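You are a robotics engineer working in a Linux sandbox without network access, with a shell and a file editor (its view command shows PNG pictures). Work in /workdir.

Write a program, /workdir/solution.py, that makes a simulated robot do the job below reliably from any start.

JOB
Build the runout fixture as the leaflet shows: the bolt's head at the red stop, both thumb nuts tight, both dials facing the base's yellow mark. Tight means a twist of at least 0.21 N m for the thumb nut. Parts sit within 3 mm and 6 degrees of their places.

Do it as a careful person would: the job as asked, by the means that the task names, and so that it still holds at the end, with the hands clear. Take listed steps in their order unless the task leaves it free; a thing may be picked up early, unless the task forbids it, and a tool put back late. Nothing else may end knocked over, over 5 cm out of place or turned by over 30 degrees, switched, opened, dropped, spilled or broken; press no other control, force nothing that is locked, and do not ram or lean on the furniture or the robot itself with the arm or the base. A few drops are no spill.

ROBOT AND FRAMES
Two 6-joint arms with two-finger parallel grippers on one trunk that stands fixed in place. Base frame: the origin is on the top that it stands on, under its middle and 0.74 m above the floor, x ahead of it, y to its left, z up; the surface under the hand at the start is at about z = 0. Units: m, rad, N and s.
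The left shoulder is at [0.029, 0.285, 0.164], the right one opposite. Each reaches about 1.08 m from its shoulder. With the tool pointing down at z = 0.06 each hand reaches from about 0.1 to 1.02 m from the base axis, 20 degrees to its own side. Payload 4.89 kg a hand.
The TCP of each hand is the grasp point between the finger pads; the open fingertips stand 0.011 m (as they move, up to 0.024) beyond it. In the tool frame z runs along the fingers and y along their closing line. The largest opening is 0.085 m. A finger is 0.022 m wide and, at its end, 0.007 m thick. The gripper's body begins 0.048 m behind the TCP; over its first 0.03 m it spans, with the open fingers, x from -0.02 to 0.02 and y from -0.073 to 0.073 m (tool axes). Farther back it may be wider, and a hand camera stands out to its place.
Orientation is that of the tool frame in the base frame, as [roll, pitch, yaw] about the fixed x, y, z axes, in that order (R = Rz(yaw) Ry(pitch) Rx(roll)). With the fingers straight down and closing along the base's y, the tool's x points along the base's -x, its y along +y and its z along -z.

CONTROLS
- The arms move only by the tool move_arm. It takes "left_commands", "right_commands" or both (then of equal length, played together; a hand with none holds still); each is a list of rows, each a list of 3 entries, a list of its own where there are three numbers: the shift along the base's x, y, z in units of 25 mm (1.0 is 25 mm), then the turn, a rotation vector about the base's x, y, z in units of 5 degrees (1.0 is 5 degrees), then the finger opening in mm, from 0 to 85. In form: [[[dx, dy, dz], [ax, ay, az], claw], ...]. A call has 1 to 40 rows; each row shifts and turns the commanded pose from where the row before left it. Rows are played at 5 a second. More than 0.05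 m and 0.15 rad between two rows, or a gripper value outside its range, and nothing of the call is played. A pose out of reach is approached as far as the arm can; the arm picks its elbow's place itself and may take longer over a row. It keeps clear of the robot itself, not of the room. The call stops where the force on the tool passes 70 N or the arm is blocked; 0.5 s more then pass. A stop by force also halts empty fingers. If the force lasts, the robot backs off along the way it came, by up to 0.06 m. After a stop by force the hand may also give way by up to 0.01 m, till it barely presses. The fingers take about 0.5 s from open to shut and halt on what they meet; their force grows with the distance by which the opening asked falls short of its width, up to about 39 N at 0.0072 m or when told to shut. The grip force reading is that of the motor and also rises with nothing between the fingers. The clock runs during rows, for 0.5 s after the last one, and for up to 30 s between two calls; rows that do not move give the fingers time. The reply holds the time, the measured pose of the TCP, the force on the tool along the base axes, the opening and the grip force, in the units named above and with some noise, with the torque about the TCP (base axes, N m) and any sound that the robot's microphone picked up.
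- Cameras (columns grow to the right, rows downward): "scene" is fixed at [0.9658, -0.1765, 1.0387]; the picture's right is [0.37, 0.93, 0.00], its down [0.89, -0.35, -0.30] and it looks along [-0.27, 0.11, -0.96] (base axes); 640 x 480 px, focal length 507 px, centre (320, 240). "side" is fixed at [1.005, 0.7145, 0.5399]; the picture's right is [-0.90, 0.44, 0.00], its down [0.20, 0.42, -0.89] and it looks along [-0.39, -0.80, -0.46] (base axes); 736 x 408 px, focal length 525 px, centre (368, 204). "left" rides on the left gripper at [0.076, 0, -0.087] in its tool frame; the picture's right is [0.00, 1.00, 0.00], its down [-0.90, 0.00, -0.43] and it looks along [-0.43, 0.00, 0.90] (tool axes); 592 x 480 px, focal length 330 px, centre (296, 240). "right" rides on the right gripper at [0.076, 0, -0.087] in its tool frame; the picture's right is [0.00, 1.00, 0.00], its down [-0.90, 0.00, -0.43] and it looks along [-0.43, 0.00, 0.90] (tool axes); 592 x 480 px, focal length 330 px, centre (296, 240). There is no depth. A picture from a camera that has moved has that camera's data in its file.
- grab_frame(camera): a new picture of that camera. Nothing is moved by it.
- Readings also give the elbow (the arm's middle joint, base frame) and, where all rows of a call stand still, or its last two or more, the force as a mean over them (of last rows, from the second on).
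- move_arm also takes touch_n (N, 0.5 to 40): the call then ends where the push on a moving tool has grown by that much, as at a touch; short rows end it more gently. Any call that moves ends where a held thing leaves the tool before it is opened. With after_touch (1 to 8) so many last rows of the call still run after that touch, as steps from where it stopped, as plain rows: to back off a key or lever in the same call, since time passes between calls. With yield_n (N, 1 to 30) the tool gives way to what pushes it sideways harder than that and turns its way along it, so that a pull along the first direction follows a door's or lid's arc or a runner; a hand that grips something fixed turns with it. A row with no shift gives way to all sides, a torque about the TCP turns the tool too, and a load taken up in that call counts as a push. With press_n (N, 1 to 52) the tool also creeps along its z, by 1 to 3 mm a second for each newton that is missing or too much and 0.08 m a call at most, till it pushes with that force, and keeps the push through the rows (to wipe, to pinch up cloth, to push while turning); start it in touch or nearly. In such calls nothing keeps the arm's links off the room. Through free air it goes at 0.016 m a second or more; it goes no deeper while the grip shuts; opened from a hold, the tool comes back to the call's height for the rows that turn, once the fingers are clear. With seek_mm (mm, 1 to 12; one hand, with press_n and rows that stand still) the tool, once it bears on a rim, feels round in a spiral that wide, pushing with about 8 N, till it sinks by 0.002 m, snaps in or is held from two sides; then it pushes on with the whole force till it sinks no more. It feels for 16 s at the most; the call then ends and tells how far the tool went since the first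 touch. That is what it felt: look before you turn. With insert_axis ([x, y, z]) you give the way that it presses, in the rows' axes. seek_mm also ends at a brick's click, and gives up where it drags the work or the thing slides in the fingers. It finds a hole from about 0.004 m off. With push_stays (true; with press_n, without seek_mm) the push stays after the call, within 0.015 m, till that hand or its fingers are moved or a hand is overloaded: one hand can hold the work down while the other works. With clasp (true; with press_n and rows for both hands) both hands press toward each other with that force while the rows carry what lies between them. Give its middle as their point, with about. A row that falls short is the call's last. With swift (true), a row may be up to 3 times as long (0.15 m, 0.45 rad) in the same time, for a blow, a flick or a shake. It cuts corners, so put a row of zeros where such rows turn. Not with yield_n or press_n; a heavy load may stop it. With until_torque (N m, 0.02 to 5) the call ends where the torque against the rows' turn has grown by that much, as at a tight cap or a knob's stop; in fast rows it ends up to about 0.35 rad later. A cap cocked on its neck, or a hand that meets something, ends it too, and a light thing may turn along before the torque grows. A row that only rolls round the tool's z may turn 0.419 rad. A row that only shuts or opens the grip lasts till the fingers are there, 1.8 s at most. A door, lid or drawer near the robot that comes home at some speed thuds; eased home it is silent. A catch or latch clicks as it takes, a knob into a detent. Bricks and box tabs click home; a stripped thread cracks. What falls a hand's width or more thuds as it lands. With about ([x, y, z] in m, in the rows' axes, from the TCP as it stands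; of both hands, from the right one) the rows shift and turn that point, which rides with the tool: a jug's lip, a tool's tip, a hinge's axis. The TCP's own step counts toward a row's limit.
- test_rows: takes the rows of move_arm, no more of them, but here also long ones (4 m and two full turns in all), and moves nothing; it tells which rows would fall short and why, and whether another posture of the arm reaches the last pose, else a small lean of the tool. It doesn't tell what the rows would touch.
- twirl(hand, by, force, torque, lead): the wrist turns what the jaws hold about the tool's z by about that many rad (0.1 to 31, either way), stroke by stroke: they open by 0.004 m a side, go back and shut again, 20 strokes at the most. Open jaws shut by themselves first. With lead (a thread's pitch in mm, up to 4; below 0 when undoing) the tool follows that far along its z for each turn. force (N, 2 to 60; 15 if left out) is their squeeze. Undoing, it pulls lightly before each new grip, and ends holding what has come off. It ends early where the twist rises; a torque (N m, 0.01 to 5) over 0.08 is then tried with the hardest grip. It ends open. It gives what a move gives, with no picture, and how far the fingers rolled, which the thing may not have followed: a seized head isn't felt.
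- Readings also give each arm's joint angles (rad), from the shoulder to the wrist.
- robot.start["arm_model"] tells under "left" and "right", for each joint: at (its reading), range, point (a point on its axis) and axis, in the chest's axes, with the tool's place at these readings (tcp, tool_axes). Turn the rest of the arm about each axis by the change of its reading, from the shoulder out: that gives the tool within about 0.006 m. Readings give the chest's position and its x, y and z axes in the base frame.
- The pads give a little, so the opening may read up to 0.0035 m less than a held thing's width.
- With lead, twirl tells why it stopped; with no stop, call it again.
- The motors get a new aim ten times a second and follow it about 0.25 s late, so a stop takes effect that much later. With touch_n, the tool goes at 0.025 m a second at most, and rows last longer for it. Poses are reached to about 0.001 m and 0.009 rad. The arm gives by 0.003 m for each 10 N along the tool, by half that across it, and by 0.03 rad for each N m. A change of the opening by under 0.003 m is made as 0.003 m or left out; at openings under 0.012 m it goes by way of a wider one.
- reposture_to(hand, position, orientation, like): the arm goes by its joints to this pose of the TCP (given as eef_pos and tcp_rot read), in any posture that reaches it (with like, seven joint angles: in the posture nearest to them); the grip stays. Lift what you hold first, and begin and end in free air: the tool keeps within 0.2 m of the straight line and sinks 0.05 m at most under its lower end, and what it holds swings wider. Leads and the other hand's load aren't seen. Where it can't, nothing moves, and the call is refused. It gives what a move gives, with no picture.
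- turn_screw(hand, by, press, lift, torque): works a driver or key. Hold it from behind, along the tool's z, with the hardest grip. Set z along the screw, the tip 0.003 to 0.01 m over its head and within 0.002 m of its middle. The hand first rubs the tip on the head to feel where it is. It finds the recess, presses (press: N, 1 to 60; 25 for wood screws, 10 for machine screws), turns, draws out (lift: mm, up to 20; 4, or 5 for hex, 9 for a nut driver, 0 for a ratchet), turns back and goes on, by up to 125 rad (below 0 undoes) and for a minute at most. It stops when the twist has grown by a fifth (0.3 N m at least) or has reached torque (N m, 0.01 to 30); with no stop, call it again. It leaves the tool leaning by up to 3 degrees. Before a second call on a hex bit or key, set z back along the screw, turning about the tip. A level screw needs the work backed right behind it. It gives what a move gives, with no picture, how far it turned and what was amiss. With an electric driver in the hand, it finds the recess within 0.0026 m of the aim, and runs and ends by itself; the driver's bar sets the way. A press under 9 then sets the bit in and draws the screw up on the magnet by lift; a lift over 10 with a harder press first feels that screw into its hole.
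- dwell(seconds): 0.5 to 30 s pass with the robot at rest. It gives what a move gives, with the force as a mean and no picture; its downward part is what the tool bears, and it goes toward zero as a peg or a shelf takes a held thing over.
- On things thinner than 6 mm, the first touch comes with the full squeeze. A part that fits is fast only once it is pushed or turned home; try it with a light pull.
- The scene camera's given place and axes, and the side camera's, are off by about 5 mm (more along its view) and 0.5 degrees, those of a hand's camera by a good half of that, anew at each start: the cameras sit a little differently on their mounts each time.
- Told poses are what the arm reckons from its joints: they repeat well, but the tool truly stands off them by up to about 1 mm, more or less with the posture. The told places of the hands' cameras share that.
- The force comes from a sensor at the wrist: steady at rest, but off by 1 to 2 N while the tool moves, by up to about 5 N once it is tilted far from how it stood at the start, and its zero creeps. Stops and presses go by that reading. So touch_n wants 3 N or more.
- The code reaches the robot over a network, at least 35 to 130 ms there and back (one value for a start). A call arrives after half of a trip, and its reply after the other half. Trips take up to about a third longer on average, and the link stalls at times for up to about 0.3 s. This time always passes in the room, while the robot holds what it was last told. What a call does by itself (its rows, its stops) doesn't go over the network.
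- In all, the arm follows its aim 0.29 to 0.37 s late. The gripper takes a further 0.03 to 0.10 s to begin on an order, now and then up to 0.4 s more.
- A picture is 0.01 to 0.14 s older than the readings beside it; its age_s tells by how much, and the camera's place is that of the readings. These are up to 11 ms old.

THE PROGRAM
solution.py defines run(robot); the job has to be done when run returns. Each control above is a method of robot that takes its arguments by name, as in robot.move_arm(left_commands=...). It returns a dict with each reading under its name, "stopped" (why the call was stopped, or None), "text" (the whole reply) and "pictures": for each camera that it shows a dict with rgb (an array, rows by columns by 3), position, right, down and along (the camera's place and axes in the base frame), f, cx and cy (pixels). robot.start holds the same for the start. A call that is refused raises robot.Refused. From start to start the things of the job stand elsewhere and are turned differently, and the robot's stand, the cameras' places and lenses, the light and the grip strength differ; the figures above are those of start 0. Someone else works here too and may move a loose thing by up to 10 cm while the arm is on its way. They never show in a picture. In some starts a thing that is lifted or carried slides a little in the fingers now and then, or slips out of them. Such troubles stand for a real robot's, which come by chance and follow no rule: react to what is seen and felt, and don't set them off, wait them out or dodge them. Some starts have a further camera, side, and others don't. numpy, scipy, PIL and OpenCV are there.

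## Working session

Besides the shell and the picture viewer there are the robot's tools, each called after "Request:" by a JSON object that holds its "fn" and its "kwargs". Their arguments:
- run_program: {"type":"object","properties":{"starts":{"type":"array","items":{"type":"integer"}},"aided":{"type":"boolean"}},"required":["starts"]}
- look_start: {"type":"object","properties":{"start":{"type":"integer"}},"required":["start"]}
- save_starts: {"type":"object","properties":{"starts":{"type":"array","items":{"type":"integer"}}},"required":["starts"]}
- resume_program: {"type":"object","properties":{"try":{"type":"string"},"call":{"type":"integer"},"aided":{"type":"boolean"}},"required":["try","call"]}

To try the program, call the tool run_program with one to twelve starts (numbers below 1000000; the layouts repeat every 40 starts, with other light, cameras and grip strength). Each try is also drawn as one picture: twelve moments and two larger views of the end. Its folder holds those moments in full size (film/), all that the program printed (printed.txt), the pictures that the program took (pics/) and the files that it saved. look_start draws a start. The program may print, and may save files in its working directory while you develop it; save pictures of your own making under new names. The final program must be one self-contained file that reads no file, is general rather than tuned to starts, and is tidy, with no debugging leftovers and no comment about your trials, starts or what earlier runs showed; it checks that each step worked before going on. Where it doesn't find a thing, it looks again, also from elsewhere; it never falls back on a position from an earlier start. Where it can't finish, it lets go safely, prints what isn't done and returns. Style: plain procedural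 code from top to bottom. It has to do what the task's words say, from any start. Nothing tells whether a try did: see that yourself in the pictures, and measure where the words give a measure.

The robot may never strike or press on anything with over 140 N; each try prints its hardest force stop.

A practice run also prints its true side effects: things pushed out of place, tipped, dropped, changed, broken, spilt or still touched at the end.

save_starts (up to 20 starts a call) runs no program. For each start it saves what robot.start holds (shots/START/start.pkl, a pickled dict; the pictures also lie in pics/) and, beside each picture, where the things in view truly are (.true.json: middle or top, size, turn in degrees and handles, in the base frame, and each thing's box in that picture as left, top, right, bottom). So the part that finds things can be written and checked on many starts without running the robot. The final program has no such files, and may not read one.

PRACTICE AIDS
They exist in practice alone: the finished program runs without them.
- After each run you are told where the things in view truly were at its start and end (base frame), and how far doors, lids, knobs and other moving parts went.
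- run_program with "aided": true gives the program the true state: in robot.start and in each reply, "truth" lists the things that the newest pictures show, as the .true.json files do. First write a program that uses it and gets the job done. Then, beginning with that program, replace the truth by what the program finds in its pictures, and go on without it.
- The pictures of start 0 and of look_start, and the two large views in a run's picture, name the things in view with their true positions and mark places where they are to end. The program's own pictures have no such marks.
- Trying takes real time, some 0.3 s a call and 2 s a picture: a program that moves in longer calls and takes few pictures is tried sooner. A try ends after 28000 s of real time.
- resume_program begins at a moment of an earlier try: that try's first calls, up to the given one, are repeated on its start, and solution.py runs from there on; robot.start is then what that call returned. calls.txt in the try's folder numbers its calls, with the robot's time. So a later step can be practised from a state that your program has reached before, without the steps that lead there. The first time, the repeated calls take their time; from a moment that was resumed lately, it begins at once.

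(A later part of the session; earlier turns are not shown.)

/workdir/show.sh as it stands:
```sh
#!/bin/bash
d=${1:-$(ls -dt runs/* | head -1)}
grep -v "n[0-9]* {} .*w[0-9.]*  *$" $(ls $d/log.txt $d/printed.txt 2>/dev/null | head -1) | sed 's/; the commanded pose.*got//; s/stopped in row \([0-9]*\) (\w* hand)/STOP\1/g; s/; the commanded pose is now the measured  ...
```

Request:
{"fn": "run_program", "kwargs": {"starts": [0,4,2,8,14,19], "aided": true}}

```text
start 0: the program ran to its end; ended at 1058 s after 633 calls; force stops 1, the hardest at 114 N; side effects: none; picture: runs/019_start0/film.png
truly, at the start (base frame, m): dowel pin middle [0.707, -0.22, 0.017], turned 122.0 degrees; dowel pin middle [0.456, -0.431, 0.006], turned 180.0 degrees; dowel pin middle [0.53, -0.245, 0.027], turned 90.0 degrees; dowel pin middle [0.556, -0.326, 0.027], turned -42.0 degrees; riser block middle [0.703, -0.33, 0.013], turned 123.0 degrees; vee block middle [0.726, -0.436, 0.015], turned -174.0 degrees; riser block middle [0.505, -0.32, 0.016], turned 10.0 degrees; vee block middle [0.342, -0.312, 0.014], turned -170.0 degrees; end stop middle [0.44, -0.312, 0.042], turned 90.0 degrees; long test bolt middle [0.65, -0.05, 0.026], turned 180.0 degrees; gauge bridge middle [0.58, -0.05, 0.024], turned 90.0 degrees; square column middle [0.645, 0.147, 0.065], turned 90.0 degrees; thick washer middle [0.645, 0.215, 0.02], turned 90.0 degrees; square column middle [0.575, 0.147, 0.065], turned 90.0 degrees; thick washer middle [0.575, 0.215, 0.02], turned 90.0 degrees; dial gauge middle [0.693, 0.142, 0.019], turned -59.0 degrees
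truly, at the end (base frame, m): dowel pin middle [0.456, 0.013, 0.035], turned 128.0 degrees; dowel pin middle [0.496, 0.012, 0.035], turned -127.0 degrees; dowel pin middle [0.455, -0.111, 0.035], turned 80.0 degrees; dowel pin middle [0.495, -0.111, 0.035], turned -55.0 degrees; riser block middle [0.475, 0.012, 0.036], turned 90.0 degrees; vee block middle [0.475, 0.013, 0.056], turned 90.0 degrees; riser block middle [0.476, -0.112, 0.036], turned 90.0 degrees; vee block middle [0.475, -0.111, 0.056], turned 90.0 degrees; end stop middle [0.476, -0.15, 0.05], turned 69.0 degrees; long test bolt middle [0.475, -0.058, 0.067], turned 180.0 degrees; gauge bridge middle [0.475, -0.05, 0.106], turned 90.0 degrees; square column middle [0.476, 0.08, 0.073], turned 88.0 degrees; thick washer middle [0.476, 0.08, 0.114], turned 95.0 degrees; square column middle [0.476, -0.18, 0.073], turned 178.0 degrees; thick washer middle [0.475, -0.18, 0.114], turned 98.0 degrees; dial gauge middle [0.475, -0.083, 0.127], turned 90.0 degrees
The fixture is built.
END call 633 t1058 cpu164 setbacks 2 mem 742 cores 2

start 4: the program ran to its end; ended at 919 s after 568 calls; force stops 0; side effects: none; picture: runs/019_start4/film.png
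truly, at the start (base frame, m): dowel pin middle [0.543, -0.052, 0.027], turned 126.0 degrees; dowel pin middle [0.726, -0.104, 0.017], turned -86.0 degrees; dowel pin middle [0.545, -0.166, 0.027], turned -45.0 degrees; dowel pin middle [0.542, -0.224, 0.027], turned -151.0 degrees; riser block middle [0.449, -0.3, 0.016], turned 88.0 degrees; vee block middle [0.686, -0.286, 0.024], turned 98.0 degrees; riser block middle [0.489, -0.216, 0.016], turned 151.0 degrees; vee block middle [0.579, -0.341, 0.019], turned 44.0 degrees; end stop middle [0.44, -0.212, 0.042], turned 90.0 degrees; long test bolt middle [0.65, 0.05, 0.026], turned 180.0 degrees; gauge bridge middle [0.58, 0.05, 0.024], turned 90.0 degrees; square column middle [0.645, 0.247, 0.065], turned 90.0 degrees; thick washer middle [0.645, 0.315, 0.02], turned 90.0 degrees; square column middle [0.575, 0.247, 0.065], turned 90.0 degrees; thick washer middle [0.575, 0.315, 0.02], turned 90.0 degrees; dial gauge middle [0.4, 0.404, 0.02], turned -33.0 degrees
truly, at the end (base frame, m): dowel pin middle [0.455, -0.012, 0.035], turned 119.0 degrees; dowel pin middle [0.455, 0.112, 0.035], turned -83.0 degrees; dowel pin middle [0.495, -0.012, 0.035], turned -43.0 degrees; dowel pin middle [0.495, 0.112, 0.035], turned -156.0 degrees; riser block middle [0.475, 0.113, 0.036], turned 90.0 degrees; vee block middle [0.475, -0.012, 0.056], turned 90.0 degrees; riser block middle [0.475, -0.012, 0.036], turned 90.0 degrees; vee block middle [0.475, 0.112, 0.056], turned 90.0 degrees; end stop middle [0.475, -0.05, 0.05], turned 157.0 degrees; long test bolt middle [0.475, 0.042, 0.067], turned -180.0 degrees; gauge bridge middle [0.475, 0.049, 0.106], turned 90.0 degrees; square column middle [0.475, 0.18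, 0.073], turned 88.0 degrees; thick washer middle [0.475, 0.179, 0.114], turned 132.0 degrees; square column middle [0.475, -0.08, 0.073], turned -2.0 degrees; thick washer middle [0.475, -0.08, 0.114], turned 89.0 degrees; dial gauge middle [0.475, 0.016, 0.127], turned 90.0 degrees
The fixture is built.
END call 568 t919 cpu154 setbacks 0 mem 718 cores 2

start 2: the program ran to its end; ended at 546 s after 353 calls; force stops 0; side effects: runout leaflet is still touched; works tee is still touched; picture: runs/019_start2/film.png
truly, at the start (base frame, m): dowel pin middle [0.321, -0.162, 0.017], turned 60.0 degrees; dowel pin middle [0.66, -0.175, 0.006], turned -90.0 degrees; dowel pin middle [0.509, -0.115, 0.027], turned 66.0 degrees; dowel pin middle [0.429, -0.128, 0.027], turned -172.0 degrees; riser block middle [0.544, -0.267, 0.015], turned 29.0 degrees; vee block middle [0.461, -0.297, 0.014], turned 98.0 degrees; riser block middle [0.485, -0.162, 0.016], turned 90.0 degrees; vee block middle [0.68, -0.055, 0.015], turned 14.0 degrees; end stop middle [0.39, -0.162, 0.042], turned 90.0 degrees; long test bolt middle [0.6, 0.1, 0.026], turned 180.0 degrees; gauge bridge middle [0.53, 0.1, 0.024], turned 90.0 degrees; square column middle [0.595, 0.297, 0.065], turned 90.0 degrees; thick washer middle [0.595, 0.365, 0.02], turned 90.0 degrees; square column middle [0.525, 0.297, 0.065], turned 90.0 degrees; thick washer middle [0.525, 0.365, 0.02], turned 90.0 degrees; dial gauge middle [0.367, 0.381, 0.02], turned -67.0 degrees
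truly, at the end (base frame, m): dowel pin middle [0.405, 0.162, 0.035], turned 57.0 degrees; dowel pin middle [0.445, 0.162, 0.035], turned -124.0 degrees; dowel pin middle [0.445, 0.038, 0.035], turned 61.0 degrees; dowel pin middle [0.405, 0.038, 0.035], turned -174.0 degrees; riser block middle [0.425, 0.162, 0.036], turned 90.0 degrees; vee block middle [0.425, 0.038, 0.056], turned 90.0 degrees; riser block middle [0.426, 0.038, 0.036], turned 90.0 degrees; vee block middle [0.68, -0.055, 0.015], turned 14.0 degrees; end stop middle [0.39, -0.162, 0.042], turned 90.0 degrees; long test bolt middle [0.601, 0.1, 0.026], turned 180.0 degrees; gauge bridge middle [0.53, 0.1, 0.024], turned 90.0 degrees; square column middle [0.595, 0.297, 0.065], turned 90.0 degrees; thick washer middle [0.595, 0.365, 0.02], turned 90.0 degrees; square column middle [0.525, 0.297, 0.065], turned 90.0 degrees; thick washer middle [0.525, 0.365, 0.02], turned 90.0 degrees; dial gauge middle [0.411, 0.325, 0.065], turned 15.0 degrees
Stopped: dev: too many setbacks.
Not fitted: vee, stop, bolt, column, column, bridge, washer, washer, nut, nut, dial, dial.
END call 353 t546 cpu113 setbacks 9 mem 738 cores 2

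start 8: the program ran to its end; ended at 2369 s after 1240 calls; force stops 0; side effects: none; picture: runs/019_start8/film.png
truly, at the start (base frame, m): dowel pin middle [0.655, 0.016, 0.027], turned 111.0 degrees; dowel pin middle [0.548, -0.525, 0.017], turned -12.0 degrees; dowel pin middle [0.508, -0.291, 0.027], turned 0.0 degrees; dowel pin middle [0.548, -0.323, 0.027], turned -148.0 degrees; riser block middle [0.706, -0.286, 0.011], turned -172.0 degrees; vee block middle [0.611, -0.355, 0.024], turned 175.0 degrees; riser block middle [0.535, -0.362, 0.016], turned 90.0 degrees; vee block middle [0.543, -0.499, 0.015], turned 74.0 degrees; end stop middle [0.44, -0.362, 0.042], turned 90.0 degrees; long test bolt middle [0.65, -0.1, 0.026], turned 180.0 degrees; gauge bridge middle [0.58, -0.1, 0.024], turned 90.0 degrees; square column middle [0.645, 0.097, 0.065], turned 90.0 degrees; thick washer middle [0.645, 0.165, 0.02], turned 90.0 degrees; square column middle [0.575, 0.097, 0.065], turned 90.0 degrees; thick washer middle [0.575, 0.165, 0.02], turned 90.0 degrees; dial gauge middle [0.398, 0.205, 0.019], turned 54.0 degrees
truly, at the end (base frame, m): dowel pin middle [0.455, -0.038, 0.035], turned 115.0 degrees; dowel pin middle [0.455, -0.162, 0.035], turned -8.0 degrees; dowel pin middle [0.495, -0.162, 0.035], turned -145.0 degrees; riser block middle [0.476, -0.038, 0.036], turned -90.0 degrees; vee block middle [0.475, -0.161, 0.056], turned 90.0 degrees; riser block middle [0.475, -0.161, 0.036], turned 90.0 degrees; vee block middle [0.475, -0.038, 0.056], turned -90.0 degrees; end stop middle [0.475, -0.2, 0.05], turned 83.0 degrees; long test bolt middle [0.475, -0.108, 0.067], turned -180.0 degrees; gauge bridge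 middle [0.475, -0.1, 0.106], turned 90.0 degrees; square column middle [0.475, 0.03, 0.073], turned 89.0 degrees; thick washer middle [0.475, -0.23, 0.114], turned 93.0 degrees; square column middle [0.475, -0.23, 0.073], turned -1.0 degrees; thick washer middle [0.476, 0.03, 0.114], turned 92.0 degrees; dial gauge middle [0.447, 0.149, 0.047], turned 29.0 degrees; dial gauge middle [0.46, 0.215, 0.065], turned 90.0 degrees
Stopped: dev: too many setbacks.
Not fitted: nut, dial, dial.
END call 1240 t2369 cpu638 setbacks 9 mem 685 cores 2

start 14: the program ran to its end; ended at 1280 s after 716 calls; force stops 0; side effects: runout leaflet is still touched; picture: runs/019_start14/film.png
truly, at the start (base frame, m): dowel pin middle [0.604, -0.328, 0.027], turned -124.0 degrees; dowel pin middle [0.656, -0.362, 0.017], turned 14.0 degrees; dowel pin middle [0.505, -0.315, 0.027], turned -76.0 degrees; dowel pin middle [0.42, -0.295, 0.027], turned 90.0 degrees; riser block middle [0.374, -0.419, 0.016], turned -28.0 degrees; vee block middle [0.632, -0.425, 0.024], turned 146.0 degrees; riser block middle [0.485, -0.362, 0.016], turned 90.0 degrees; vee block middle [0.449, -0.511, 0.014], turned 88.0 degrees; end stop middle [0.39, -0.362, 0.042], turned 90.0 degrees; long test bolt middle [0.6, -0.1, 0.026], turned 180.0 degrees; gauge bridge middle [0.53, -0.1, 0.024], turned 90.0 degrees; square column middle [0.595, 0.097, 0.065], turned 90.0 degrees; thick washer middle [0.595, 0.165, 0.02], turned 90.0 degrees; square column middle [0.525, 0.097, 0.065], turned 90.0 degrees; dial gauge middle [0.542, 0.145, 0.024], turned -165.0 degrees; dial gauge middle [0.471, 0.306, 0.01], turned 154.0 degrees
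truly, at the end (base frame, m): dowel pin middle [0.406, -0.038, 0.035], turned -126.0 degrees; dowel pin middle [0.446, -0.038, 0.035], turned 10.0 degrees; dowel pin middle [0.446, -0.162, 0.035], turned -83.0 degrees; dowel pin middle [0.406, -0.162, 0.035], turned 84.0 degrees; riser block middle [0.425, -0.038, 0.036], turned 90.0 degrees; vee block middle [0.426, -0.162, 0.056], turned 90.0 degrees; riser block middle [0.426, -0.162, 0.036], turned 90.0 degrees; vee block middle [0.426, -0.038, 0.056], turned 90.0 degrees; end stop middle [0.425, -0.201, 0.05], turned 97.0 degrees; long test bolt middle [0.426, -0.108, 0.067], turned 180.0 degrees; gauge bridge middle [0.425, -0.1, 0.106], turned 90.0 degrees; square column middle [0.425, 0.03, 0.073], turned 90.0 degrees; thick washer middle [0.426, -0.23, 0.114], turned 86.0 degrees; square column middle [0.426, -0.23, 0.073], turned 179.0 degrees; thick washer middle [0.425, 0.03, 0.114], turned -15.0 degrees; dial gauge middle [0.41, 0.125, 0.065], turned -152.0 degrees
Stopped: dev: too many setbacks.
Not fitted: nut, dial, dial.
END call 716 t1279 cpu230 setbacks 9 mem 685 cores 2

start 19: the program ran to its end; ended at 979 s after 614 calls; force stops 0; side effects: none; picture: runs/019_start19/film.png
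truly, at the start (base frame, m): dowel pin middle [0.667, -0.418, 0.017], turned -172.0 degrees; dowel pin middle [0.432, -0.386, 0.027], turned 143.0 degrees; dowel pin middle [0.522, -0.228, 0.027], turned -46.0 degrees; dowel pin middle [0.47, -0.245, 0.027], turned 90.0 degrees; riser block middle [0.709, -0.293, 0.011], turned 9.0 degrees; vee block middle [0.37, -0.299, 0.019], turned -92.0 degrees; riser block middle [0.534, -0.326, 0.016], turned 65.0 degrees; vee block middle [0.572, -0.45, 0.014], turned -23.0 degrees; end stop middle [0.44, -0.312, 0.042], turned 90.0 degrees; long test bolt middle [0.651, -0.05, 0.026], turned -180.0 degrees; gauge bridge middle [0.589, -0.077, 0.024], turned 94.0 degrees; square column middle [0.645, 0.147, 0.065], turned 90.0 degrees; thick washer middle [0.645, 0.215, 0.02], turned 90.0 degrees; square column middle [0.575, 0.147, 0.065], turned 90.0 degrees; thick washer middle [0.575, 0.215, 0.02], turned 90.0 degrees; dial gauge middle [0.659, 0.08, 0.02], turned -130.0 degrees
truly, at the end (base frame, m): dowel pin middle [0.495, 0.012, 0.035], turned -165.0 degrees; dowel pin middle [0.455, 0.012, 0.035], turned 139.0 degrees; dowel pin middle [0.495, -0.112, 0.035], turned -47.0 degrees; dowel pin middle [0.455, -0.111, 0.035], turned 87.0 degrees; riser block middle [0.476, 0.012, 0.036], turned 90.0 degrees; vee block middle [0.476, -0.111, 0.056], turned -90.0 degrees; riser block middle [0.475, -0.112, 0.036], turned 90.0 degrees; vee block middle [0.475, 0.012, 0.056], turned -90.0 degrees; end stop middle [0.475, -0.15, 0.05], turned 158.0 degrees; long test bolt middle [0.475, -0.058, 0.067], turned 180.0 degrees; gauge bridge middle [0.475, -0.05, 0.106], turned 90.0 degrees; square column middle [0.475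, 0.08, 0.073], turned 88.0 degrees; thick washer middle [0.475, 0.08, 0.114], turned 90.0 degrees; square column middle [0.475, -0.18, 0.073], turned 179.0 degrees; thick washer middle [0.475, -0.179, 0.114], turned 177.0 degrees; dial gauge middle [0.475, -0.083, 0.127], turned 90.0 degrees
The fixture is built.
END call 614 t979 cpu172 setbacks 1 mem 686 cores 2
```

```bash
cd /workdir
for s in 0 2 8 14 19; do echo "== $s"; grep -n -A1 "Trying again\|Stopped\|Could not" runs/019_start$s/log.txt | grep -v "^--" | cut -c1-260; done
```

```text
== 0
26:Trying again: the left arm cannot reach there.
27-   (at #83 t142)
209:Trying again: the stop slipped out of the fingers.
210-   (at #349 t577)
== 2
173:Trying again: the right arm cannot reach there.
174-   (at #294 t465)
177:Trying again: the right arm cannot reach there.
178-   (at #301 t474)
181:Trying again: the right arm cannot reach there.
182-   (at #308 t483)
185:Trying again: the right arm cannot reach there.
186-   (at #315 t492)
189:Trying again: the right arm cannot reach there.
190-   (at #322 t501)
193:Trying again: the right arm cannot reach there.
194-   (at #329 t510)
197:Trying again: the right arm cannot reach there.
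198-   (at #336 t520)
201:Trying again: the right arm cannot reach there.
202-   (at #343 t529)
205:Trying again: the right arm cannot reach there.
206-   (at #350 t539)
207:Stopped: dev: too many setbacks.
208-TRUE dowel pin [-20.2  62.2  35.8] 1 57
== 8
247:Trying again: the column slipped out of the fingers.
248-   (at #403 t664)
289:Trying again: the dial slipped out of the fingers.
290-   (at #504 t834)
505:Trying again: the dial is not where it was.
506-   (at #876 t1531)
510:Trying again: the dial is not where it was.
511-   (at #896 t1593)
517:Trying again: the dial is not where it was.
518-   (at #964 t1743)
532:Trying again: the column leaves no room for the fingers.
533-   (at #1058 t1968)
536:Trying again: the column leaves no room for the fingers.
537-   (at #1072 t1998)
540:Trying again: the column leaves no room for the fingers.
541-   (at #1085 t2043)
620:Trying again: the nut is not where it was.
621-   (at #1237 t2364)
622:Stopped: dev: too many setbacks.
623-TRUE dowel pin [-19.9  62.2  35.7] 0 115
== 14
51:Trying again: the dial is not where it was.
52-   (at #123 t227)
85:Trying again: the dial is not where it was.
86-   (at #184 t384)
113:Trying again: the dial is not where it was.
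114-   (at #241 t497)
328:Trying again: the washer slipped out of the fingers.
329-   (at #563 t1013)
333:Trying again: the washer leaves no room for the fingers.
334-   (at #582 t1041)
338:Trying again: the washer leaves no room for the fingers.
339-   (at #601 t1069)
343:Trying again: the washer leaves no room for the fingers.
344-   (at #620 t1096)
348:Trying again: the washer leaves no room for the fingers.
349-   (at #639 t1124)
383:Trying again: the nut is not where it was.
384-   (at #713 t1274)
385:Stopped: dev: too many setbacks.
386-TRUE dowel pin [-19.1  62.   35.2] 1 -126
== 19
40:Trying again: the dial was missed: the fingers shut to 50 mm.
41-   (at #109 t193)
```

```bash
cd /workdir && ./show.sh runs/019_start0 260 | sed -n '1,45p'; echo ......; grep -n "passes\|force on the tool passed\|114\|blocked" runs/019_start0/log.txt | cut -c1-400
```

```text
calibrated right [ 0.5 -0.1 -0. ] [ 1.4 -0.3 -3. 0. 1.6 2.9] 0.7770357718651053
calibrated left [ 0.5 -0.1 -0. ] [0. 1.6 0.6 0.1 4.4 5.7] 0.7544494701959498
 #77 t105 found stop at[ -35. -261.8 42. ] d[0. 0. 0.] r[0. 0. 0.] s0.66 up[-0. 0. 1.]
 #77 t105 found dowel at[ 55.2 -194.9 27. ] d[0. 0. 0.] r[0. 0. 0.] s0.57 up[ 0. -0. 1.]
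 #77 t105 found bridge at[105.1 0. 24. ] d[0. 0. 0.] r[0. 0. 0.] s0.70 up[0. 0. 1.]
 #77 t105 found bolt at[175.6 -0. 26. ] d[0. 0. 0.] r[0. 0. 0.] s0.54 up[0. 0. 1.]
 #77 t105 found washer at[ 99.1 265.6 20. ] d[0. 0. 0.] r[0. 0. 0.] s0.61 up[-0. -0. 1.]
 #77 t105 found washer at[169.4 265.4 20. ] d[0. 0. 0.] r[0. 0. 0.] s0.60 up[-0. -0. 1.]
 #77 t105 found column at[169.5 197.3 65. ] d[0. 0. 0.] r[0. 0. 0.] s0.50 up[0. 0. 1.]
 #77 t105 found column at[ 99.2 197.3 65. ] d[0. 0. 0.] r[0. 0. 0.] s0.44 up[0. 0. 1.]
 #77 t105 found dowel at[ 81.3 -275.8 27. ] d[0. 0. 0.] r[0. 0. 0.] s0.62 up[-0. 0. 1.]
 #77 t105 found vee at[-132.7 -261.9 14. ] d[0. 0. 0.] r[0. 0. 0.] s0.66 up[-0. 0. 1.]
 #77 t105 found vee at[ 251.2 -386.2 15. ] d[0. 0. 0.] r[0. 0. 0.] s0.66 up[ 1. 0. -0.]
 #77 t105 found riser at[ 30.3 -269.8 16. ] d[0. 0. 0.] r[0. 0. 0.] s0.72 up[-0. -0. 1.]
 #77 t105 found dowel at[ 232.1 -170.1 17. ] d[0. 0. 0.] r[0. 0. 0.] s0.58 up[0. 0. 1.]
 #77 t105 found riser at[ 228.2 -279.9 13.2] d[0. 0. 0.] r[0. 0. 0.] s0.69 up[-0.1 -0.2 1. ]
 #77 t105 found nut at[ 41.8 400.3 8. ] d[0. 0. 0.] r[0. 0. 0.] s0.61 up[-0. -0. 1.]
 #77 t105 found nut at[ 77.1 336.4 18. ] d[0. 0. 0.] r[0. 0. 0.] s0.58 up[-0. -0. 1.]
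 #77 t105 found dial at[167.2 326.4 19.5] d[0. 0. 0.] r[0. 0. 0.] s0.45 up[ 1. 0. -0.]
 #77 t105 found dowel at[ -18.6 -380.2 5.9] d[0. 0. 0.] r[0. 0. 0.] s0.45 up[-1. -0. -0.]
 #77 t105 found dial at[230.3 200.8 15.6] d[0. 0. 0.] r[0. 0. 0.] s0.47 up[ 1. -0.1 -0.2]
CHECKPOINT call 77 done 0 t105 cpu95 missing []
 #83 t142 located column at[169.5 198.1 65. ] d[-0. 0.8 0. ] r[-0. 0. -0.5] s0.54
 #83 t142 located dial at[230.8 201.4 13.2] d[ 0.5 0.6 -2.5] r[ 0.1 0.5 -0.3] s0.41
plan dial left True 4.1 53.0 58.0 54 70 70 [-3. -0. 14.]
Trying again: the left arm cannot reach there.
 (at #83 t142)
 #90 t154 located dial at[231. 201.5 13.3] d[0.2 0.1 0.1] r[1.5 0.2 0. ] s0.43
plan dial left True 4.0 51.0 52.0 54 70 70 [-9. 0. 14.]
 #92 t160 glance dial at[229.5 201.1 12.9] d[-1.6 -0.5 -0.4] r[-0.7 -0.9 0.5] s0.50
 #93 t162 l n6 {'touch_n': 6} at[236.3 202.1 29. ] err[-0.4 -0.2 -0.2] F[1.7 0.2 2.2] T[10. -8. 2.] g0.1 w70.3 
 #98 t173 slide 0.47 dial at[-10.6 0. 17.3] d[-1.5 0. 3.2] r[0. 0. 0.] s0.51
 #98 t173 slide 0.47 dial at[-10.8 0. 17.5] d[-1.7 0. 3.3] r[ 0. -2.4 0. ] s0.52
 #99 t175 l n13 {'touch_n': 4} at[-18.1 209.7 103. ] err[ 1.2 0.9 23.1] F[ 0. 0.3 -2.1] T[13. 5. 0.] g38.6 w53.6 STOP9: touch 
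 #99 t175 lowered dial at[-18.1 209.7 103. ] d[ 1.2 0.9 20.1] r[0.1 0. 0. ] s36.00
 #100 t178 l n8 {'press_n': 16, 'yield_n': 1.5} at[-19.3 208.8 85.7] err[ -1.2 -0.9 -17.3] F[-3.5 4.2 22.8] T[47. 30. 25.] g39.1 w53.6 
 #100 t178 pressed dial at[-19.3 208.8 85.7] d[0. 0. 2.8] r[1.1 0.6 0.8] s0.00
 #102 t183 l n7 {} at[-18.7 209.2 144.3] err[-0.3 0.6 -7.4] F[ 0.9 -0.6 -1.3] T[25. 10. 9.] g0.1 w70.3 
 #108 t190 located dial at[-15.8 224.6 81.5] d[-0.6 -0.4 -3. ] r[-1.1 -0.6 -0.3] s0.47
CHECKPOINT call 108 done 0 t190 cpu106 missing []
 #114 t201 located washer at[169.1 266.1 20. ] d[-0.3 0.7 0. ] r[ 0. -0. -18.2] s0.56
 #114 t201 located dial at[166.9 327. 19.5] d[-0.3 0.7 0. ] r[ 0. -0. 0.] s0.46
plan dial left True 3.3 37.0 54.0 54 70 70 [ 6. 0. 15.]
 #116 t206 glance dial at[168.3 326.3 19.4] d[ 1.3 -0.7 -0.1] r[ 0.1 -0. -0.1] s0.47
 #117 t208 l n6 {'touch_n': 6} at[162.4 328.6 35.6] err[-0.4 -0.5 0.2] F[1. 0.3 0.4] T[ -2. 12. -14.] g0.0 w70.3 
......
41:  #114 t201 located washer at[169.1 266.1  20. ] d[-0.3  0.7  0. ] r[  0.   -0.  -18.2] s0.56
42:  #114 t201 located dial at[166.9 327.   19.5] d[-0.3  0.7  0. ] r[ 0. -0.  0.] s0.46
93:CHECKPOINT call 176 done 2 t304 cpu114 missing []
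151:  #258 t434 r n8 {'press_n': 16, 'yield_n': 1.5, 'insert_axis': [0, 0, -1]} at[  0.2 -60.6  49.3] err[  0.4   0.4 -20.6] F[-1.   0.1  1.8] T[-6. 13. -1.] g38.9 w64.0 stopped in row 8 (right hand): the force on the tool passed its limit at 114 N (the readings are from after the stop); the commanded pose is now the measured one 
165:  #279 t466 r n4 {} at[-0.7 62.4 77.3] err[-1.2 -0.2 -6.1] F[-0.1  0.  -0.5] T[-1. -3. -1.] g0.0 w46.5  right joints allow a turn about the tool's z of: [2.443, -3.491] stops so far: 1, the hardest at 114 N
178:  #298 t501 r n4 {} at[ -1.7 -62.2  96.9] err[-2.1 -0.9 -5.9] F[-0.6  0.1 -0.3] T[-3. -9.  0.] g0.1 w45.5  right joints allow a turn about the tool's z of: [2.618, -3.316] stops so far: 1, the hardest at 114 N
201:  #335 t560 r n5 {} at[-0.7 61.5 97.1] err[-0.8 -1.3 -6.6] F[ 0.2 -0.1  0. ] T[1. 0. 0.] g0.1 w78.8  right joints allow a turn about the tool's z of: [4.014, -1.92] stops so far: 1, the hardest at 114 N
208:  #349 t577 r n10 {} at[ -24.5 -215.3  108.8] err[ -24.6 -115.2   10.1] F[-0.1  0.1 -0.2] T[-1. -4.  2.] g31.5 w0.0 stopped in row 4 (right hand): the held thing left the tool; the commanded pose is now the measured one right joints allow a turn about the tool's z of: [4.538, -1.571] stops so far: 1, the hardest at 114 N stopped in row 4 (right hand): the held thing left the tool; the commande
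226:  #395 t647 r n4 {} at[  -1.3 -100.7  121.6] err[-2.2 -1.  -9.9] F[-0.1  0.4 -0.7] T[-7. -2.  0.] g0.0 w28.0  right joints allow a turn about the tool's z of: [1.396, -4.538] stops so far: 1, the hardest at 114 N
251:  #433 t711 l n2 {'press_n': 16, 'seek_mm': 5, 'insert_axis': [0, 0, -1]} at[   0.1 -129.8   94.8] err[ -1.    0.  -12.1] F[-0.2  1.   0.6] T[ 4. 17.  0.] g38.9 w19.9 stopped in row 2 (left hand): it sank and bears again, or is held from two sides; the commanded pose is now the measured one left joints allow a turn about the tool's z of: [5.411, -0.698] the left tool went since the first touch
260:  #441 t726 l n4 {} at[  -2.1 -127.   152.1] err[ -2.4   2.7 -26.1] F[ 0.8  0.6 -1.3] T[-9. 12. -1.] g0.0 w28.0  left joints allow a turn about the tool's z of: [5.411, -0.698] stops so far: 1, the hardest at 114 N
278:  #465 t765 l n4 {} at[ -4.  131.7 156.2] err[ -3.9   1.5 -22.1] F[ 0.8  0.6 -1.2] T[-8. 11. -1.] g0.1 w28.0  left joints allow a turn about the tool's z of: [5.061, -1.047] stops so far: 1, the hardest at 114 N
301:  #502 t821 l n3 {} at[  -1.6 -129.1  152.4] err[-1.9  0.7 -9. ] F[ 0.9 -0.2 -1.9] T[ 3. 13.  0.] g0.0 w42.0  left joints allow a turn about the tool's z of: [5.585, -0.349] stops so far: 1, the hardest at 114 N
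314:  #521 t850 l n3 {} at[ -0.7 130.4 154.4] err[-1.4  0.4 -6.5] F[ 1.2  0.2 -0.5] T[-3. 18. -1.] g0.1 w42.0  left joints allow a turn about the tool's z of: [5.236, -0.698] stops so far: 1, the hardest at 114 N
361:  #598 t1003 l n6 {} at[ -0.5  33.1 204.6] err[-0.9  0.9 -7. ] F[ 0.9  0.  -0.9] T[ 1. 12. -1.] g0.1 w35.3  left joints allow a turn about the tool's z of: [5.061, -0.873] stops so far: 1, the hardest at 114 N
381:TRUE thick washer [  0.7 130.1 114.8] 0 95
383:TRUE thick washer [  -0.2 -129.9  114.8] 0 98
```

```bash
cd /workdir && ./show.sh runs/019_start0 260 | sed -n '190,330p'
```

```text
CHECKPOINT call 317 done 7 t531 cpu129 missing []
 #323 t539 located vee at[ 73.9 -317.7 24. ] d[-0.3 -0.2 -1. ] r[-0.2 0.2 -0.1] s0.57
plan vee right True 0.7 0.0 0.0 64 80 78 [0. 0. 7.]
 #325 t541 glance vee at[ 74.1 -317.7 23. ] d[ 0.2 -0.1 -1. ] r[ 0.6 -0.4 0.6] s0.57
 #326 t544 r n9 {'touch_n': 6} at[ 74. -317.9 31.8] err[ 0.1 -0.3 0.8] F[0.2 0.2 0.1] T[-4. 3. 2.] g0.0 w80.8 
 #331 t552 slide 0.56 vee at[-0.1 0. 7.9] d[ 0. 0. -0.] r[0. 0. 0.] s0.56
 #331 t552 slide 0.56 vee at[-0.1 0. 7.9] d[0. 0. 0.] r[ 0. -0.5 0. ] s0.57
 #332 t554 r n6 {'touch_n': 4} at[ 0.1 62.9 72. ] err[ 0.1 1.1 11.1] F[ 1.2 1.2 -3.8] T[-5. -3. -1.] g38.8 w64.0 STOP5: touch 
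 #332 t554 lowered vee at[ 0.1 62.9 72. ] d[0.1 1.1 8.1] r[-0.3 -0.1 -0.3] s10.00
 #333 t556 r n8 {'press_n': 16, 'yield_n': 1.5} at[ 0.1 62.8 63.7] err[ 0. -0.1 -8.3] F[-0.9 -2.4 15.6] T[-9. 37. 15.] g38.5 w64.0 
 #333 t556 pressed vee at[ 0.1 62.8 63.7] d[ 0.1 1. -0.2] r[ 0. 0.1 -0.1] s0.00
 #335 t560 r n5 {} at[-0.7 61.5 97.1] err[-0.8 -1.3 -6.6] F[ 0.2 -0.1 0. ] T[1. 0. 0.] g0.1 w78.8 stops so far: 1, the hardest at 114 N
 #336 t560 glance vee at[-0.3 63.5 54.6] d[-0.4 0.5 -1.2] r[-2.9 -0.3 -0.3] s0.57
CHECKPOINT call 336 done 8 t560 cpu131 missing []
 #342 t568 located stop at[ -34.5 -261.8 42. ] d[ 0.5 -0.4 0. ] r[0. 0. 3.] s0.62
plan stop right True 0.3 0.0 0.0 14 30 30 [ 0. 0. 28.]
 #344 t570 glance stop at[ -34.9 -262. 40.3] d[-0.4 -0.2 -1.7] r[-2.3 0.1 0.7] s0.65
 #345 t572 r n8 {'touch_n': 6} at[ -34.5 -261.9 70.6] err[-0. -0.1 0.1] F[-0.1 0.2 -0.2] T[-4. -4. 2.] g0.1 w29.7 
 #349 t577 r n10 {} at[ -24.5 -215.3 108.8] err[ -24.6 -115.2 10.1] F[-0.1 0.1 -0.2] T[-1. -4. 2.] g31.5 w0.0 STOP4: the held thing left the tool stops so far: 1, the hardest at 114 N STOP4: the held thing left the tool
Trying again: the stop slipped out of the fingers.
 (at #349 t577)
 #362 t601 found stop at[ -34.8 -262.1 42. ] d[0. 0. 0.] r[0. 0. 0.] s0.62 up[-0. 0. 1.]
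CHECKPOINT call 362 done 8 t601 cpu134 missing []
 #368 t610 located vee at[ 0.5 -61.4 55.8] d[ 0.5 0.6 -0.2] r[-1. -0.2 0.1] s0.59
 #374 t616 located vee at[ 0.6 62.6 54.8] d[ 0.6 0.6 -1.2] r[-0.7 -0.1 -0.2] s0.63
 #380 t623 located stop at[ -35. -262. 42.] d[-0.2 0.1 0. ] r[-0. -0. 1.2] s0.62
plan stop right True 0.3 0.0 0.0 14 30 30 [ 0. 0. 28.]
 #382 t625 glance stop at[ -34.7 -261.9 41.1] d[ 0.2 0.1 -0.9] r[1.8 0.9 0.6] s0.58
 #383 t628 r n8 {'touch_n': 6} at[ -34.6 -261.8 70.6] err[0.4 0.1 0.1] F[-0.1 0.4 -0.3] T[-7. -3. 1.] g0.0 w30.1 
 #388 t635 slide 0.45 stop at[-1. 0. 30.] d[-1.2 0. 1.4] r[0. 0. 0.] s0.50
 #388 t635 slide 0.45 stop at[-0.9 0. 29.5] d[-1. 0. 0.9] r[ 0. -0.8 0. ] s0.51
 #389 t637 r n6 {'touch_n': 4} at[ 0. -100.2 78.6] err[-0. -0. 3.] F[0. 0.3 1.1] T[-6. 0. 1.] g38.7 w13.6 STOP6: touch 
 #389 t637 lowered stop at[ 0. -100.2 78.6] d[-0. -0. 0.] r[ 0.1 -0.2 -0.1] s12.00
 #393 t643 r n3 {'touch_n': 4} at[ 0.1 -100.3 106.6] err[ 0.1 -0.3 0.4] F[0.1 0.1 0.3] T[-1. 0. 1.] g31.7 w0.0 
 #394 t645 r n7 {'press_n': 24, 'yield_n': 1.5} at[ 0.9 -99.7 106.5] err[0.9 0.4 0.2] F[-1.7 -0.4 24.5] T[ 3. 12. 2.] g28.8 w0.0 
 #394 t645 pushed stop at[ 0.9 -99.7 106.5] d[0.9 0.3 0.3] r[-0.1 0.1 0. ] s24.00
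 #395 t647 r n4 {} at[ -1.3 -100.7 121.6] err[-2.2 -1. -9.9] F[-0.1 0.4 -0.7] T[-7. -2. 0.] g0.0 w28.0 stops so far: 1, the hardest at 114 N
 #396 t647 glance stop at[ -0.3 -99.8 50.7] d[-0.3 0.2 0.4] r[ 0.3 -0.5 -0.6] s0.56
CHECKPOINT call 396 done 9 t647 cpu137 missing []
 #402 t654 located bridge at[105.3 0.4 24. ] d[0.3 0.4 0. ] r[-0. -0. 0.1] s0.70
 #402 t654 located bolt at[176.1 0.2 26. ] d[0.5 0.2 0. ] r[-0. 0. -0.1] s0.55
plan bolt right True 0.2 0.0 0.0 16 32 32 [-0. -0. 10.]
 #404 t657 glance bolt at[175.9 0.5 23.4] d[-0.2 0.3 -2.6] r[-2.2 2.5 -0.1] s0.55
 #405 t659 r n6 {'touch_n': 6} at[176.4 -0.7 36.5] err[ 0.2 -0.8 0.1] F[ 0. -0.1 -0.1] T[ 0. -1. 1.] g0.0 w31.8 
 #410 t666 slide 0.53 bolt at[ 0.9 -0. 10.6] d[0. 0. 0.2] r[0. 0. 0.] s0.54
 #410 t666 slide 0.53 bolt at[ 0.9 -0. 10.6] d[0. 0. 0.2] r[-0. 0. -0.] s0.54
 #411 t669 r n10 {'touch_n': 4} at[ 0.2 -6.3 77.6] err[0.2 0.5 3.2] F[ 0.3 0.1 -2.3] T[ 0. -3. 3.] g39.1 w15.0 STOP10: touch 
 #411 t669 lowered bolt at[ 0.2 -6.3 77.6] d[0.2 0.5 0.2] r[-0.1 0.1 -0.1] s26.11
 #415 t673 glance bolt at[ 0.4 -7.4 65.7] d[ 0.2 0.4 -1.6] r[-1.7 2.9 -0.2] s0.60
CHECKPOINT call 415 done 10 t673 cpu139 missing []
 #422 t688 located column at[170.5 197.3 65. ] d[ 1.1 -0.8 0. ] r[0. 0. 0.5] s0.45
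 #422 t688 located column at[ 99.3 197.6 65. ] d[0.1 0.3 0. ] r[-0. -0. 1.] s0.50
plan column left True 0.5 0.0 0.0 20 36 36 [ 0. 0. 21.]
 #424 t690 glance column at[ 99.9 198.1 62.7] d[ 0.6 0.5 -2.3] r[0.7 1.9 1.6] s0.57
 #425 t694 l n14 {'touch_n': 6} at[100.1 197. 87. ] err[ 0.8 -0.6 0.6] F[0.7 0. 0.4] T[-2. 10. 1.] g0.0 w36.0 
 #430 t703 slide 0.59 column at[ 0.5 0. 21.8] d[-0.2 0. 0.2] r[0. 0. 0.] s0.59
 #430 t703 slide 0.59 column at[ 0.4 0. 21.8] d[-0.2 0. 0.2] r[ 0. -0.1 0. ] s0.59
 #431 t705 l n6 {'touch_n': 4} at[ 1.2 -129.9 107. ] err[ 1.2 -0.6 15.3] F[1.2 0.4 0.9] T[-5. 19. 1.] g38.4 w19.9 STOP5: touch 
 #431 t705 lowered column at[ 1.2 -129.9 107. ] d[ 1.2 -0.6 12.3] r[-0.2 0.2 -0.3] s12.00
 #432 t708 l n8 {'press_n': 16, 'yield_n': 1.5} at[ 1.1 -129.8 106.9] err[-0.1 0.1 -0.1] F[ 1.2 1.4 16. ] T[ 2. 36. 1.] g38.7 w19.9 
 #432 t708 pressed column at[ 1.1 -129.8 106.9] d[ 1.1 -0.5 12.2] r[-0.3 0.1 0. ] s0.00
 #433 t711 l n2 {'press_n': 16, 'seek_mm': 5} at[ 0.1 -129.8 94.8] err[ -1. 0. -12.1] F[-0.2 1. 0.6] T[ 4. 17. 0.] g38.9 w19.9 STOP2: sank went: [-0.001, 0.0001, -0.012] stops so far: 1, the hardest at 114 N STOP2: sank
 #433 t711 sought column at[ 0.1 -129.8 94.8] d[ 0.1 -0.5 0.1] r[ 0.5 -0.7 0.2] s0.00
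 #437 t718 l n3 {'touch_n': 4} at[ 0.3 -129.8 153.5] err[0.3 0.2 1.2] F[0.6 0.4 1. ] T[-4. 14. 1.] g29.8 w0.0 STOP3: touch 
 #438 t720 l n7 {'press_n': 24, 'yield_n': 1.5} at[ 0.4 -129.8 153.3] err[ 0.1 0. -0.2] F[-0.8 2. 23.6] T[ 8. 24. -1.] g28.7 w0.0 
 #438 t720 pushed column at[ 0.4 -129.8 153.3] d[0.4 0.2 1. ] r[-0.2 -0.3 -0.1] s24.00
 #439 t722 l n7 {'press_n': 36, 'yield_n': 1.5} at[ 0.4 -129.8 153.2] err[ 0. 0. -0.1] F[-0.7 1.9 36.7] T[-3. 22. 0.] g28.8 w0.0 
 #439 t722 pushed column at[ 0.4 -129.8 153.2] d[0.4 0.2 0.9] r[-0.1 -0.1 -0.1] s36.00
 #440 t724 l n7 {'press_n': 50, 'yield_n': 1.5} at[ 0.3 -129.7 153.2] err[-0.1 0.1 0. ] F[-1.1 0.4 50.6] T[-6. 24. 2.] g28.8 w0.0 
 #440 t724 pushed column at[ 0.3 -129.7 153.2] d[0.3 0.3 0.9] r[-0.5 -0.4 -0.1] s50.00
 #441 t726 l n4 {} at[ -2.1 -127. 152.1] err[ -2.4 2.7 -26.1] F[ 0.8 0.6 -1.3] T[-9. 12. -1.] g0.0 w28.0 stops so far: 1, the hardest at 114 N
 #442 t726 glance column at[ 0.5 -129.8 71.7] d[ 0.5 0.2 -2.2] r[-1.5 0.9 0.4] s0.59
CHECKPOINT call 442 done 11 t726 cpu141 missing []
 #448 t735 located column at[169.6 198.2 65. ] d[-1. 0.8 0. ] r[-0. -0. -0.2] s0.50
plan column left True 0.3 0.0 0.0 20 36 36 [ 0. 0. 21.]
 #450 t738 glance column at[169.9 198.6 62.2] d[ 0.3 0.4 -2.8] r[-1.7 -0.7 -1.9] s0.56
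 #451 t741 l n14 {'touch_n': 6} at[169.8 198. 86.6] err[ 0.2 -0.1 0.2] F[0.5 0.3 0.2] T[-5. 7. 2.] g0.1 w36.0 
 #456 t748 slide 0.66 column at[-0.3 0. 21.6] d[-0.2 0. 0.2] r[0. 0. 0.] s0.67
 #456 t748 slide 0.66 column at[-0.4 0. 21.5] d[-0.2 0. 0.1] r[ 0. -0.2 0. ] s0.67
 #457 t750 l n6 {'touch_n': 4} at[ -0.4 130.4 94.5] err[-0.4 0.5 3. ] F[0.5 0. 0.2] T[-2. 4. 0.] g38.6 w19.9 STOP6: touch 
 #457 t750 lowered column at[ -0.4 130.4 94.5] d[-0.4 0.5 -0. ] r[-0.2 -0. 0.2] s12.00
 #461 t757 l n3 {'touch_n': 4} at[ 0.1 130.1 153.5] err[0.1 0.1 1.2] F[0.6 0.1 0.4] T[ 1. 11. 1.] g30.0 w0.0 STOP3: touch 
 #462 t759 l n7 {'press_n': 24, 'yield_n': 1.5} at[ 0. 130.1 153.4] err[-0.1 0. -0.1] F[-0.8 0. 23.1] T[ 8. 17. 1.] g29.0 w0.0 
 #462 t759 pushed column at[ 0. 130.1 153.4] d[0. 0.1 1.1] r[-0.2 -0.2 0. ] s24.00
 #463 t761 l n7 {'press_n': 36, 'yield_n': 1.5} at[ 0. 130.1 153.3] err[ 0. 0. -0.1] F[ 0.4 0.9 35.7] T[ 1. 14. 1.] g29.2 w0.0 
 #463 t761 pushed column at[ 0. 130.1 153.3] d[0. 0.1 1. ] r[-0.2 -0.3 0. ] s36.00
 #464 t763 l n7 {'press_n': 50, 'yield_n': 1.5} at[ -0.1 130.2 153.3] err[-0.1 0.1 0. ] F[ 0.1 0.7 49.5] T[10. 19. 1.] g29.2 w0.0 
 #464 t763 pushed column at[ -0.1 130.2 153.3] d[-0.1 0.2 1. ] r[-0.3 -0.6 0. ] s50.00
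 #465 t765 l n4 {} at[ -4. 131.7 156.2] err[ -3.9 1.5 -22.1] F[ 0.8 0.6 -1.2] T[-8. 11. -1.] g0.1 w28.0 stops so far: 1, the hardest at 114 N
 #466 t765 glance column at[ 0.6 131.7 69.7] d[ 0.6 1.7 -4.4] r[-1.4 -0.3 -1.2] s0.61
CHECKPOINT call 466 done 12 t765 cpu143 missing []
 #472 t772 located bridge at[105.4 0.4 24. ] d[ 0.1 -0. 0. ] r[-0. 0. -0.1] s0.71
plan bridge left True 0.2 0.0 0.0 30 46 46 [ 0. -0. 12.]
 #474 t775 glance bridge at[105.6 1.5 22.6] d[ 0.2 1.1 -1.4] r[-0.1 0.1 -0. ] s0.71
 #475 t777 l n6 {'touch_n': 6} at[105.2 0.4 36.4] err[-0.2 0.1 0.1] F[ 1. -0.3 -0.8] T[ 4. 14. 1.] g0.0 w45.8 
 #480 t783 slide 0.63 bridge at[ 0.4 0. 12.1] d[ 0.2 0. -0.2] r[0. 0. 0.] s0.64
 #480 t783 slide 0.63 bridge at[ 0.4 0. 12.2] d[ 0.2 0. -0.2] r[ 0. -0. 0.] s0.64
 #481 t787 l n11 {'touch_n': 4} at[ 0.3 -0. 118.4] err[ 0.3 -0.2 3. ] F[ 1.6 -0.3 -2.3] T[-3. 24. 1.] g39.4 w30.1 STOP11: touch 
 #481 t787 lowered bridge at[ 0.3 -0. 118.4] d[ 0.3 -0.2 -0. ] r[ 0. 0.1 -0.1] s28.00
 #484 t790 glance bridge at[ 0.4 0.3 105.2] d[ 0.1 0.5 -0.8] r[-0.3 0.1 0. ] s0.70
CHECKPOINT call 484 done 13 t790 cpu145 missing []
 #490 t799 located washer at[ 99.2 265.9 20. ] d[0.1 0.4 0. ] r[ 0. -0. 8.9] s0.54
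plan washer left True 1.1 0.0 0.0 26 40 42 [-0. 0. 18.]
 #492 t802 glance washer at[ 99.3 265.1 21.9] d[ 0.1 -0.8 1.9] r[ 1. -0.4 3.6] s0.53
 #493 t804 l n7 {'touch_n': 4} at[ 98.9 266.3 34.2] err[-0.3 0.4 -0.1] F[1.2 0.1 0.2] T[-1. 18. 1.] g0.0 w40.3 
 #498 t812 slide 0.59 washer at[ 0.3 0. 14.8] d[ 0.1 0. -0.3] r[0. 0. 0.] s0.60
 #498 t812 slide 0.59 washer at[-0.2 0. 15.4] d[-0.4 0. 0.4] r[ 0. -0.7 0. ] s0.60
 #499 t815 l n6 {'touch_n': 4} at[ 0.1 -129.9 137.5] err[ 0.2 -0.1 5.4] F[0.7 0.2 0.2] T[ 0. 11. 1.] g39.3 w27.3 STOP6: touch 
 #499 t815 lowered washer at[ 0.1 -129.9 137.5] d[ 0.2 -0.1 2.4] r[ 0.1 -0.2 -0. ] s10.00
 #500 t817 l n8 {'press_n': 16, 'yield_n': 1.5} at[ 0.3 -129.8 137.4] err[ 0.2 0.1 -0.1] F[-0.4 2.3 17.5] T[8. 3. 3.] g38.6 w27.3 
 #500 t817 pressed washer at[ 0.3 -129.8 137.4] d[ 0.4 -0. 2.3] r[-0.2 -0.1 -0. ] s0.00
 #502 t821 l n3 {} at[ -1.6 -129.1 152.4] err[-1.9 0.7 -9. ] F[ 0.9 -0.2 -1.9] T[ 3. 13. 0.] g0.0 w42.0 stops so far: 1, the hardest at 114 N
 #503 t821 glance washer at[ 0.6 -132.2 117.8] d[ 0.6 -2.2 3.8] r[2.9 1.9 5.1] s0.49
CHECKPOINT call 503 done 14 t821 cpu147 missing []
 #509 t830 located washer at[169.3 266.5 20. ] d[0.2 0.4 0. ] r[-0. -0. 9.6] s0.55
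plan washer left True 1.1 0.0 0.0 26 40 42 [-0. 0. 18.]
 #511 t833 glance washer at[169.5 264.8 22.7] d[ 0.2 -1.7 2.7] r[ 0. -0. 2.] s0.50
 #512 t835 l n7 {'touch_n': 4} at[169.9 266.9 34.7] err[0.6 0.5 0.4] F[0.5 0.4 0.2] T[-6. 8. 1.] g0.1 w38.8 
 #517 t842 slide 0.62 washer at[ 0.1 0. 15.3] d[-0. 0. 0.] r[0. 0. 0.] s0.62
 #517 t842 slide 0.62 washer at[-0.1 0. 15.5] d[-0.2 0. 0.3] r[ 0. -0.4 0. ] s0.62
 #518 t844 l n6 {'touch_n': 4} at[ 0.3 130. 137.1] err[ 0.4 -0.1 4.8] F[0.6 0.3 0.2] T[-2. 9. 1.] g39.2 w27.3 STOP6: touch 
 #518 t844 lowered washer at[ 0.3 130. 137.1] d[ 0.4 -0.1 1.8] r[-0.1 -0.1 0.1] s10.00
 #519 t847 l n8 {'press_n': 16, 'yield_n': 1.5} at[ 0.7 130. 136.9] err[ 0.4 0. -0.2] F[-0.2 1.5 15.6] T[-11. 9. -1.] g39.0 w27.3 
 #519 t847 pressed washer at[ 0.7 130. 136.9] d[ 0.8 -0.1 1.6] r[-0.1 0.1 0. ] s0.00
 #521 t850 l n3 {} at[ -0.7 130.4 154.4] err[-1.4 0.4 -6.5] F[ 1.2 0.2 -0.5] T[-3. 18. -1.] g0.1 w42.0 stops so far: 1, the hardest at 114 N
 #522 t850 glance washer at[ 0.6 128. 117.6] d[ 0.6 -2. 3.6] r[ 0.8 -5.9 -0.4] s0.48
CHECKPOINT call 522 done 15 t850 cpu150 missing []
 #528 t858 located nut at[ 76.8 336.3 18. ] d[-0.3 -0.1 -0. ] r[-0. -0. 8.2] s0.55
plan nut left True 0.5 0.0 0.0 28 44 44 [ 0. 0. 18.]
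 #530 t861 glance nut at[ 77.4 335.1 21. ] d[ 0.7 -1.2 3. ] r[ 0.1 1.9 -1.3] s0.52
 #531 t863 l n5 {'touch_n': 6} at[ 76.4 336.2 35.9] err[-0.4 -0.1 -0.5] F[0.5 0.4 0.1] T[-5. 9. 1.] g0.0 w45.1 
 #536 t871 slide 0.52 nut at[-0.3 0. 18.2] d[-0.3 0. 0.3] r[0. 0. 0.] s0.53
 #536 t871 slide 0.52 nut at[-0.8 0. 18.8] d[-0.8 0. 0.8] r[ 0. -1. 0.] s0.53
 #537 t873 l n5 {'touch_n': 4} at[ 0.9 -129.5 151.2] err[0.9 0.5 4.7] F[1.3 0.4 0.7] T[-9. 18. 0.] g38.5 w28.0 STOP5: touch 
 #537 t873 lowered nut at[ 0.9 -129.5 151.2] d[0.9 0.5 1.7] r[-0.1 0. -0. ] s4.50
 #538 t883 twirled 4.992 None w41.599999999999994 nut at[ 1.1 -129.4 149.6] d[0. 0. 0.] r[0. 0. 0.] s0.00
 #541 t886 glance nut at[ 1.9 -129.6 134.3] d[ 0.7 -0.2 2.7] r[-2.8 1.3 -2.4] s0.47
CHECKPOINT call 541 done 16 t886 cpu152 missing []
 #547 t896 located nut at[ 41.4 400.3 8. ] d[-0.4 0. 0. ] r[ 0. -0. 7.9] s0.54
plan nut left True 0.5 0.0 0.0 28 44 44 [ 0. 0. 18.]
 #549 t898 glance nut at[ 42. 400.8 10.3] d[0.7 0.5 2.3] r[-0.5 0.7 -1.9] s0.45
```

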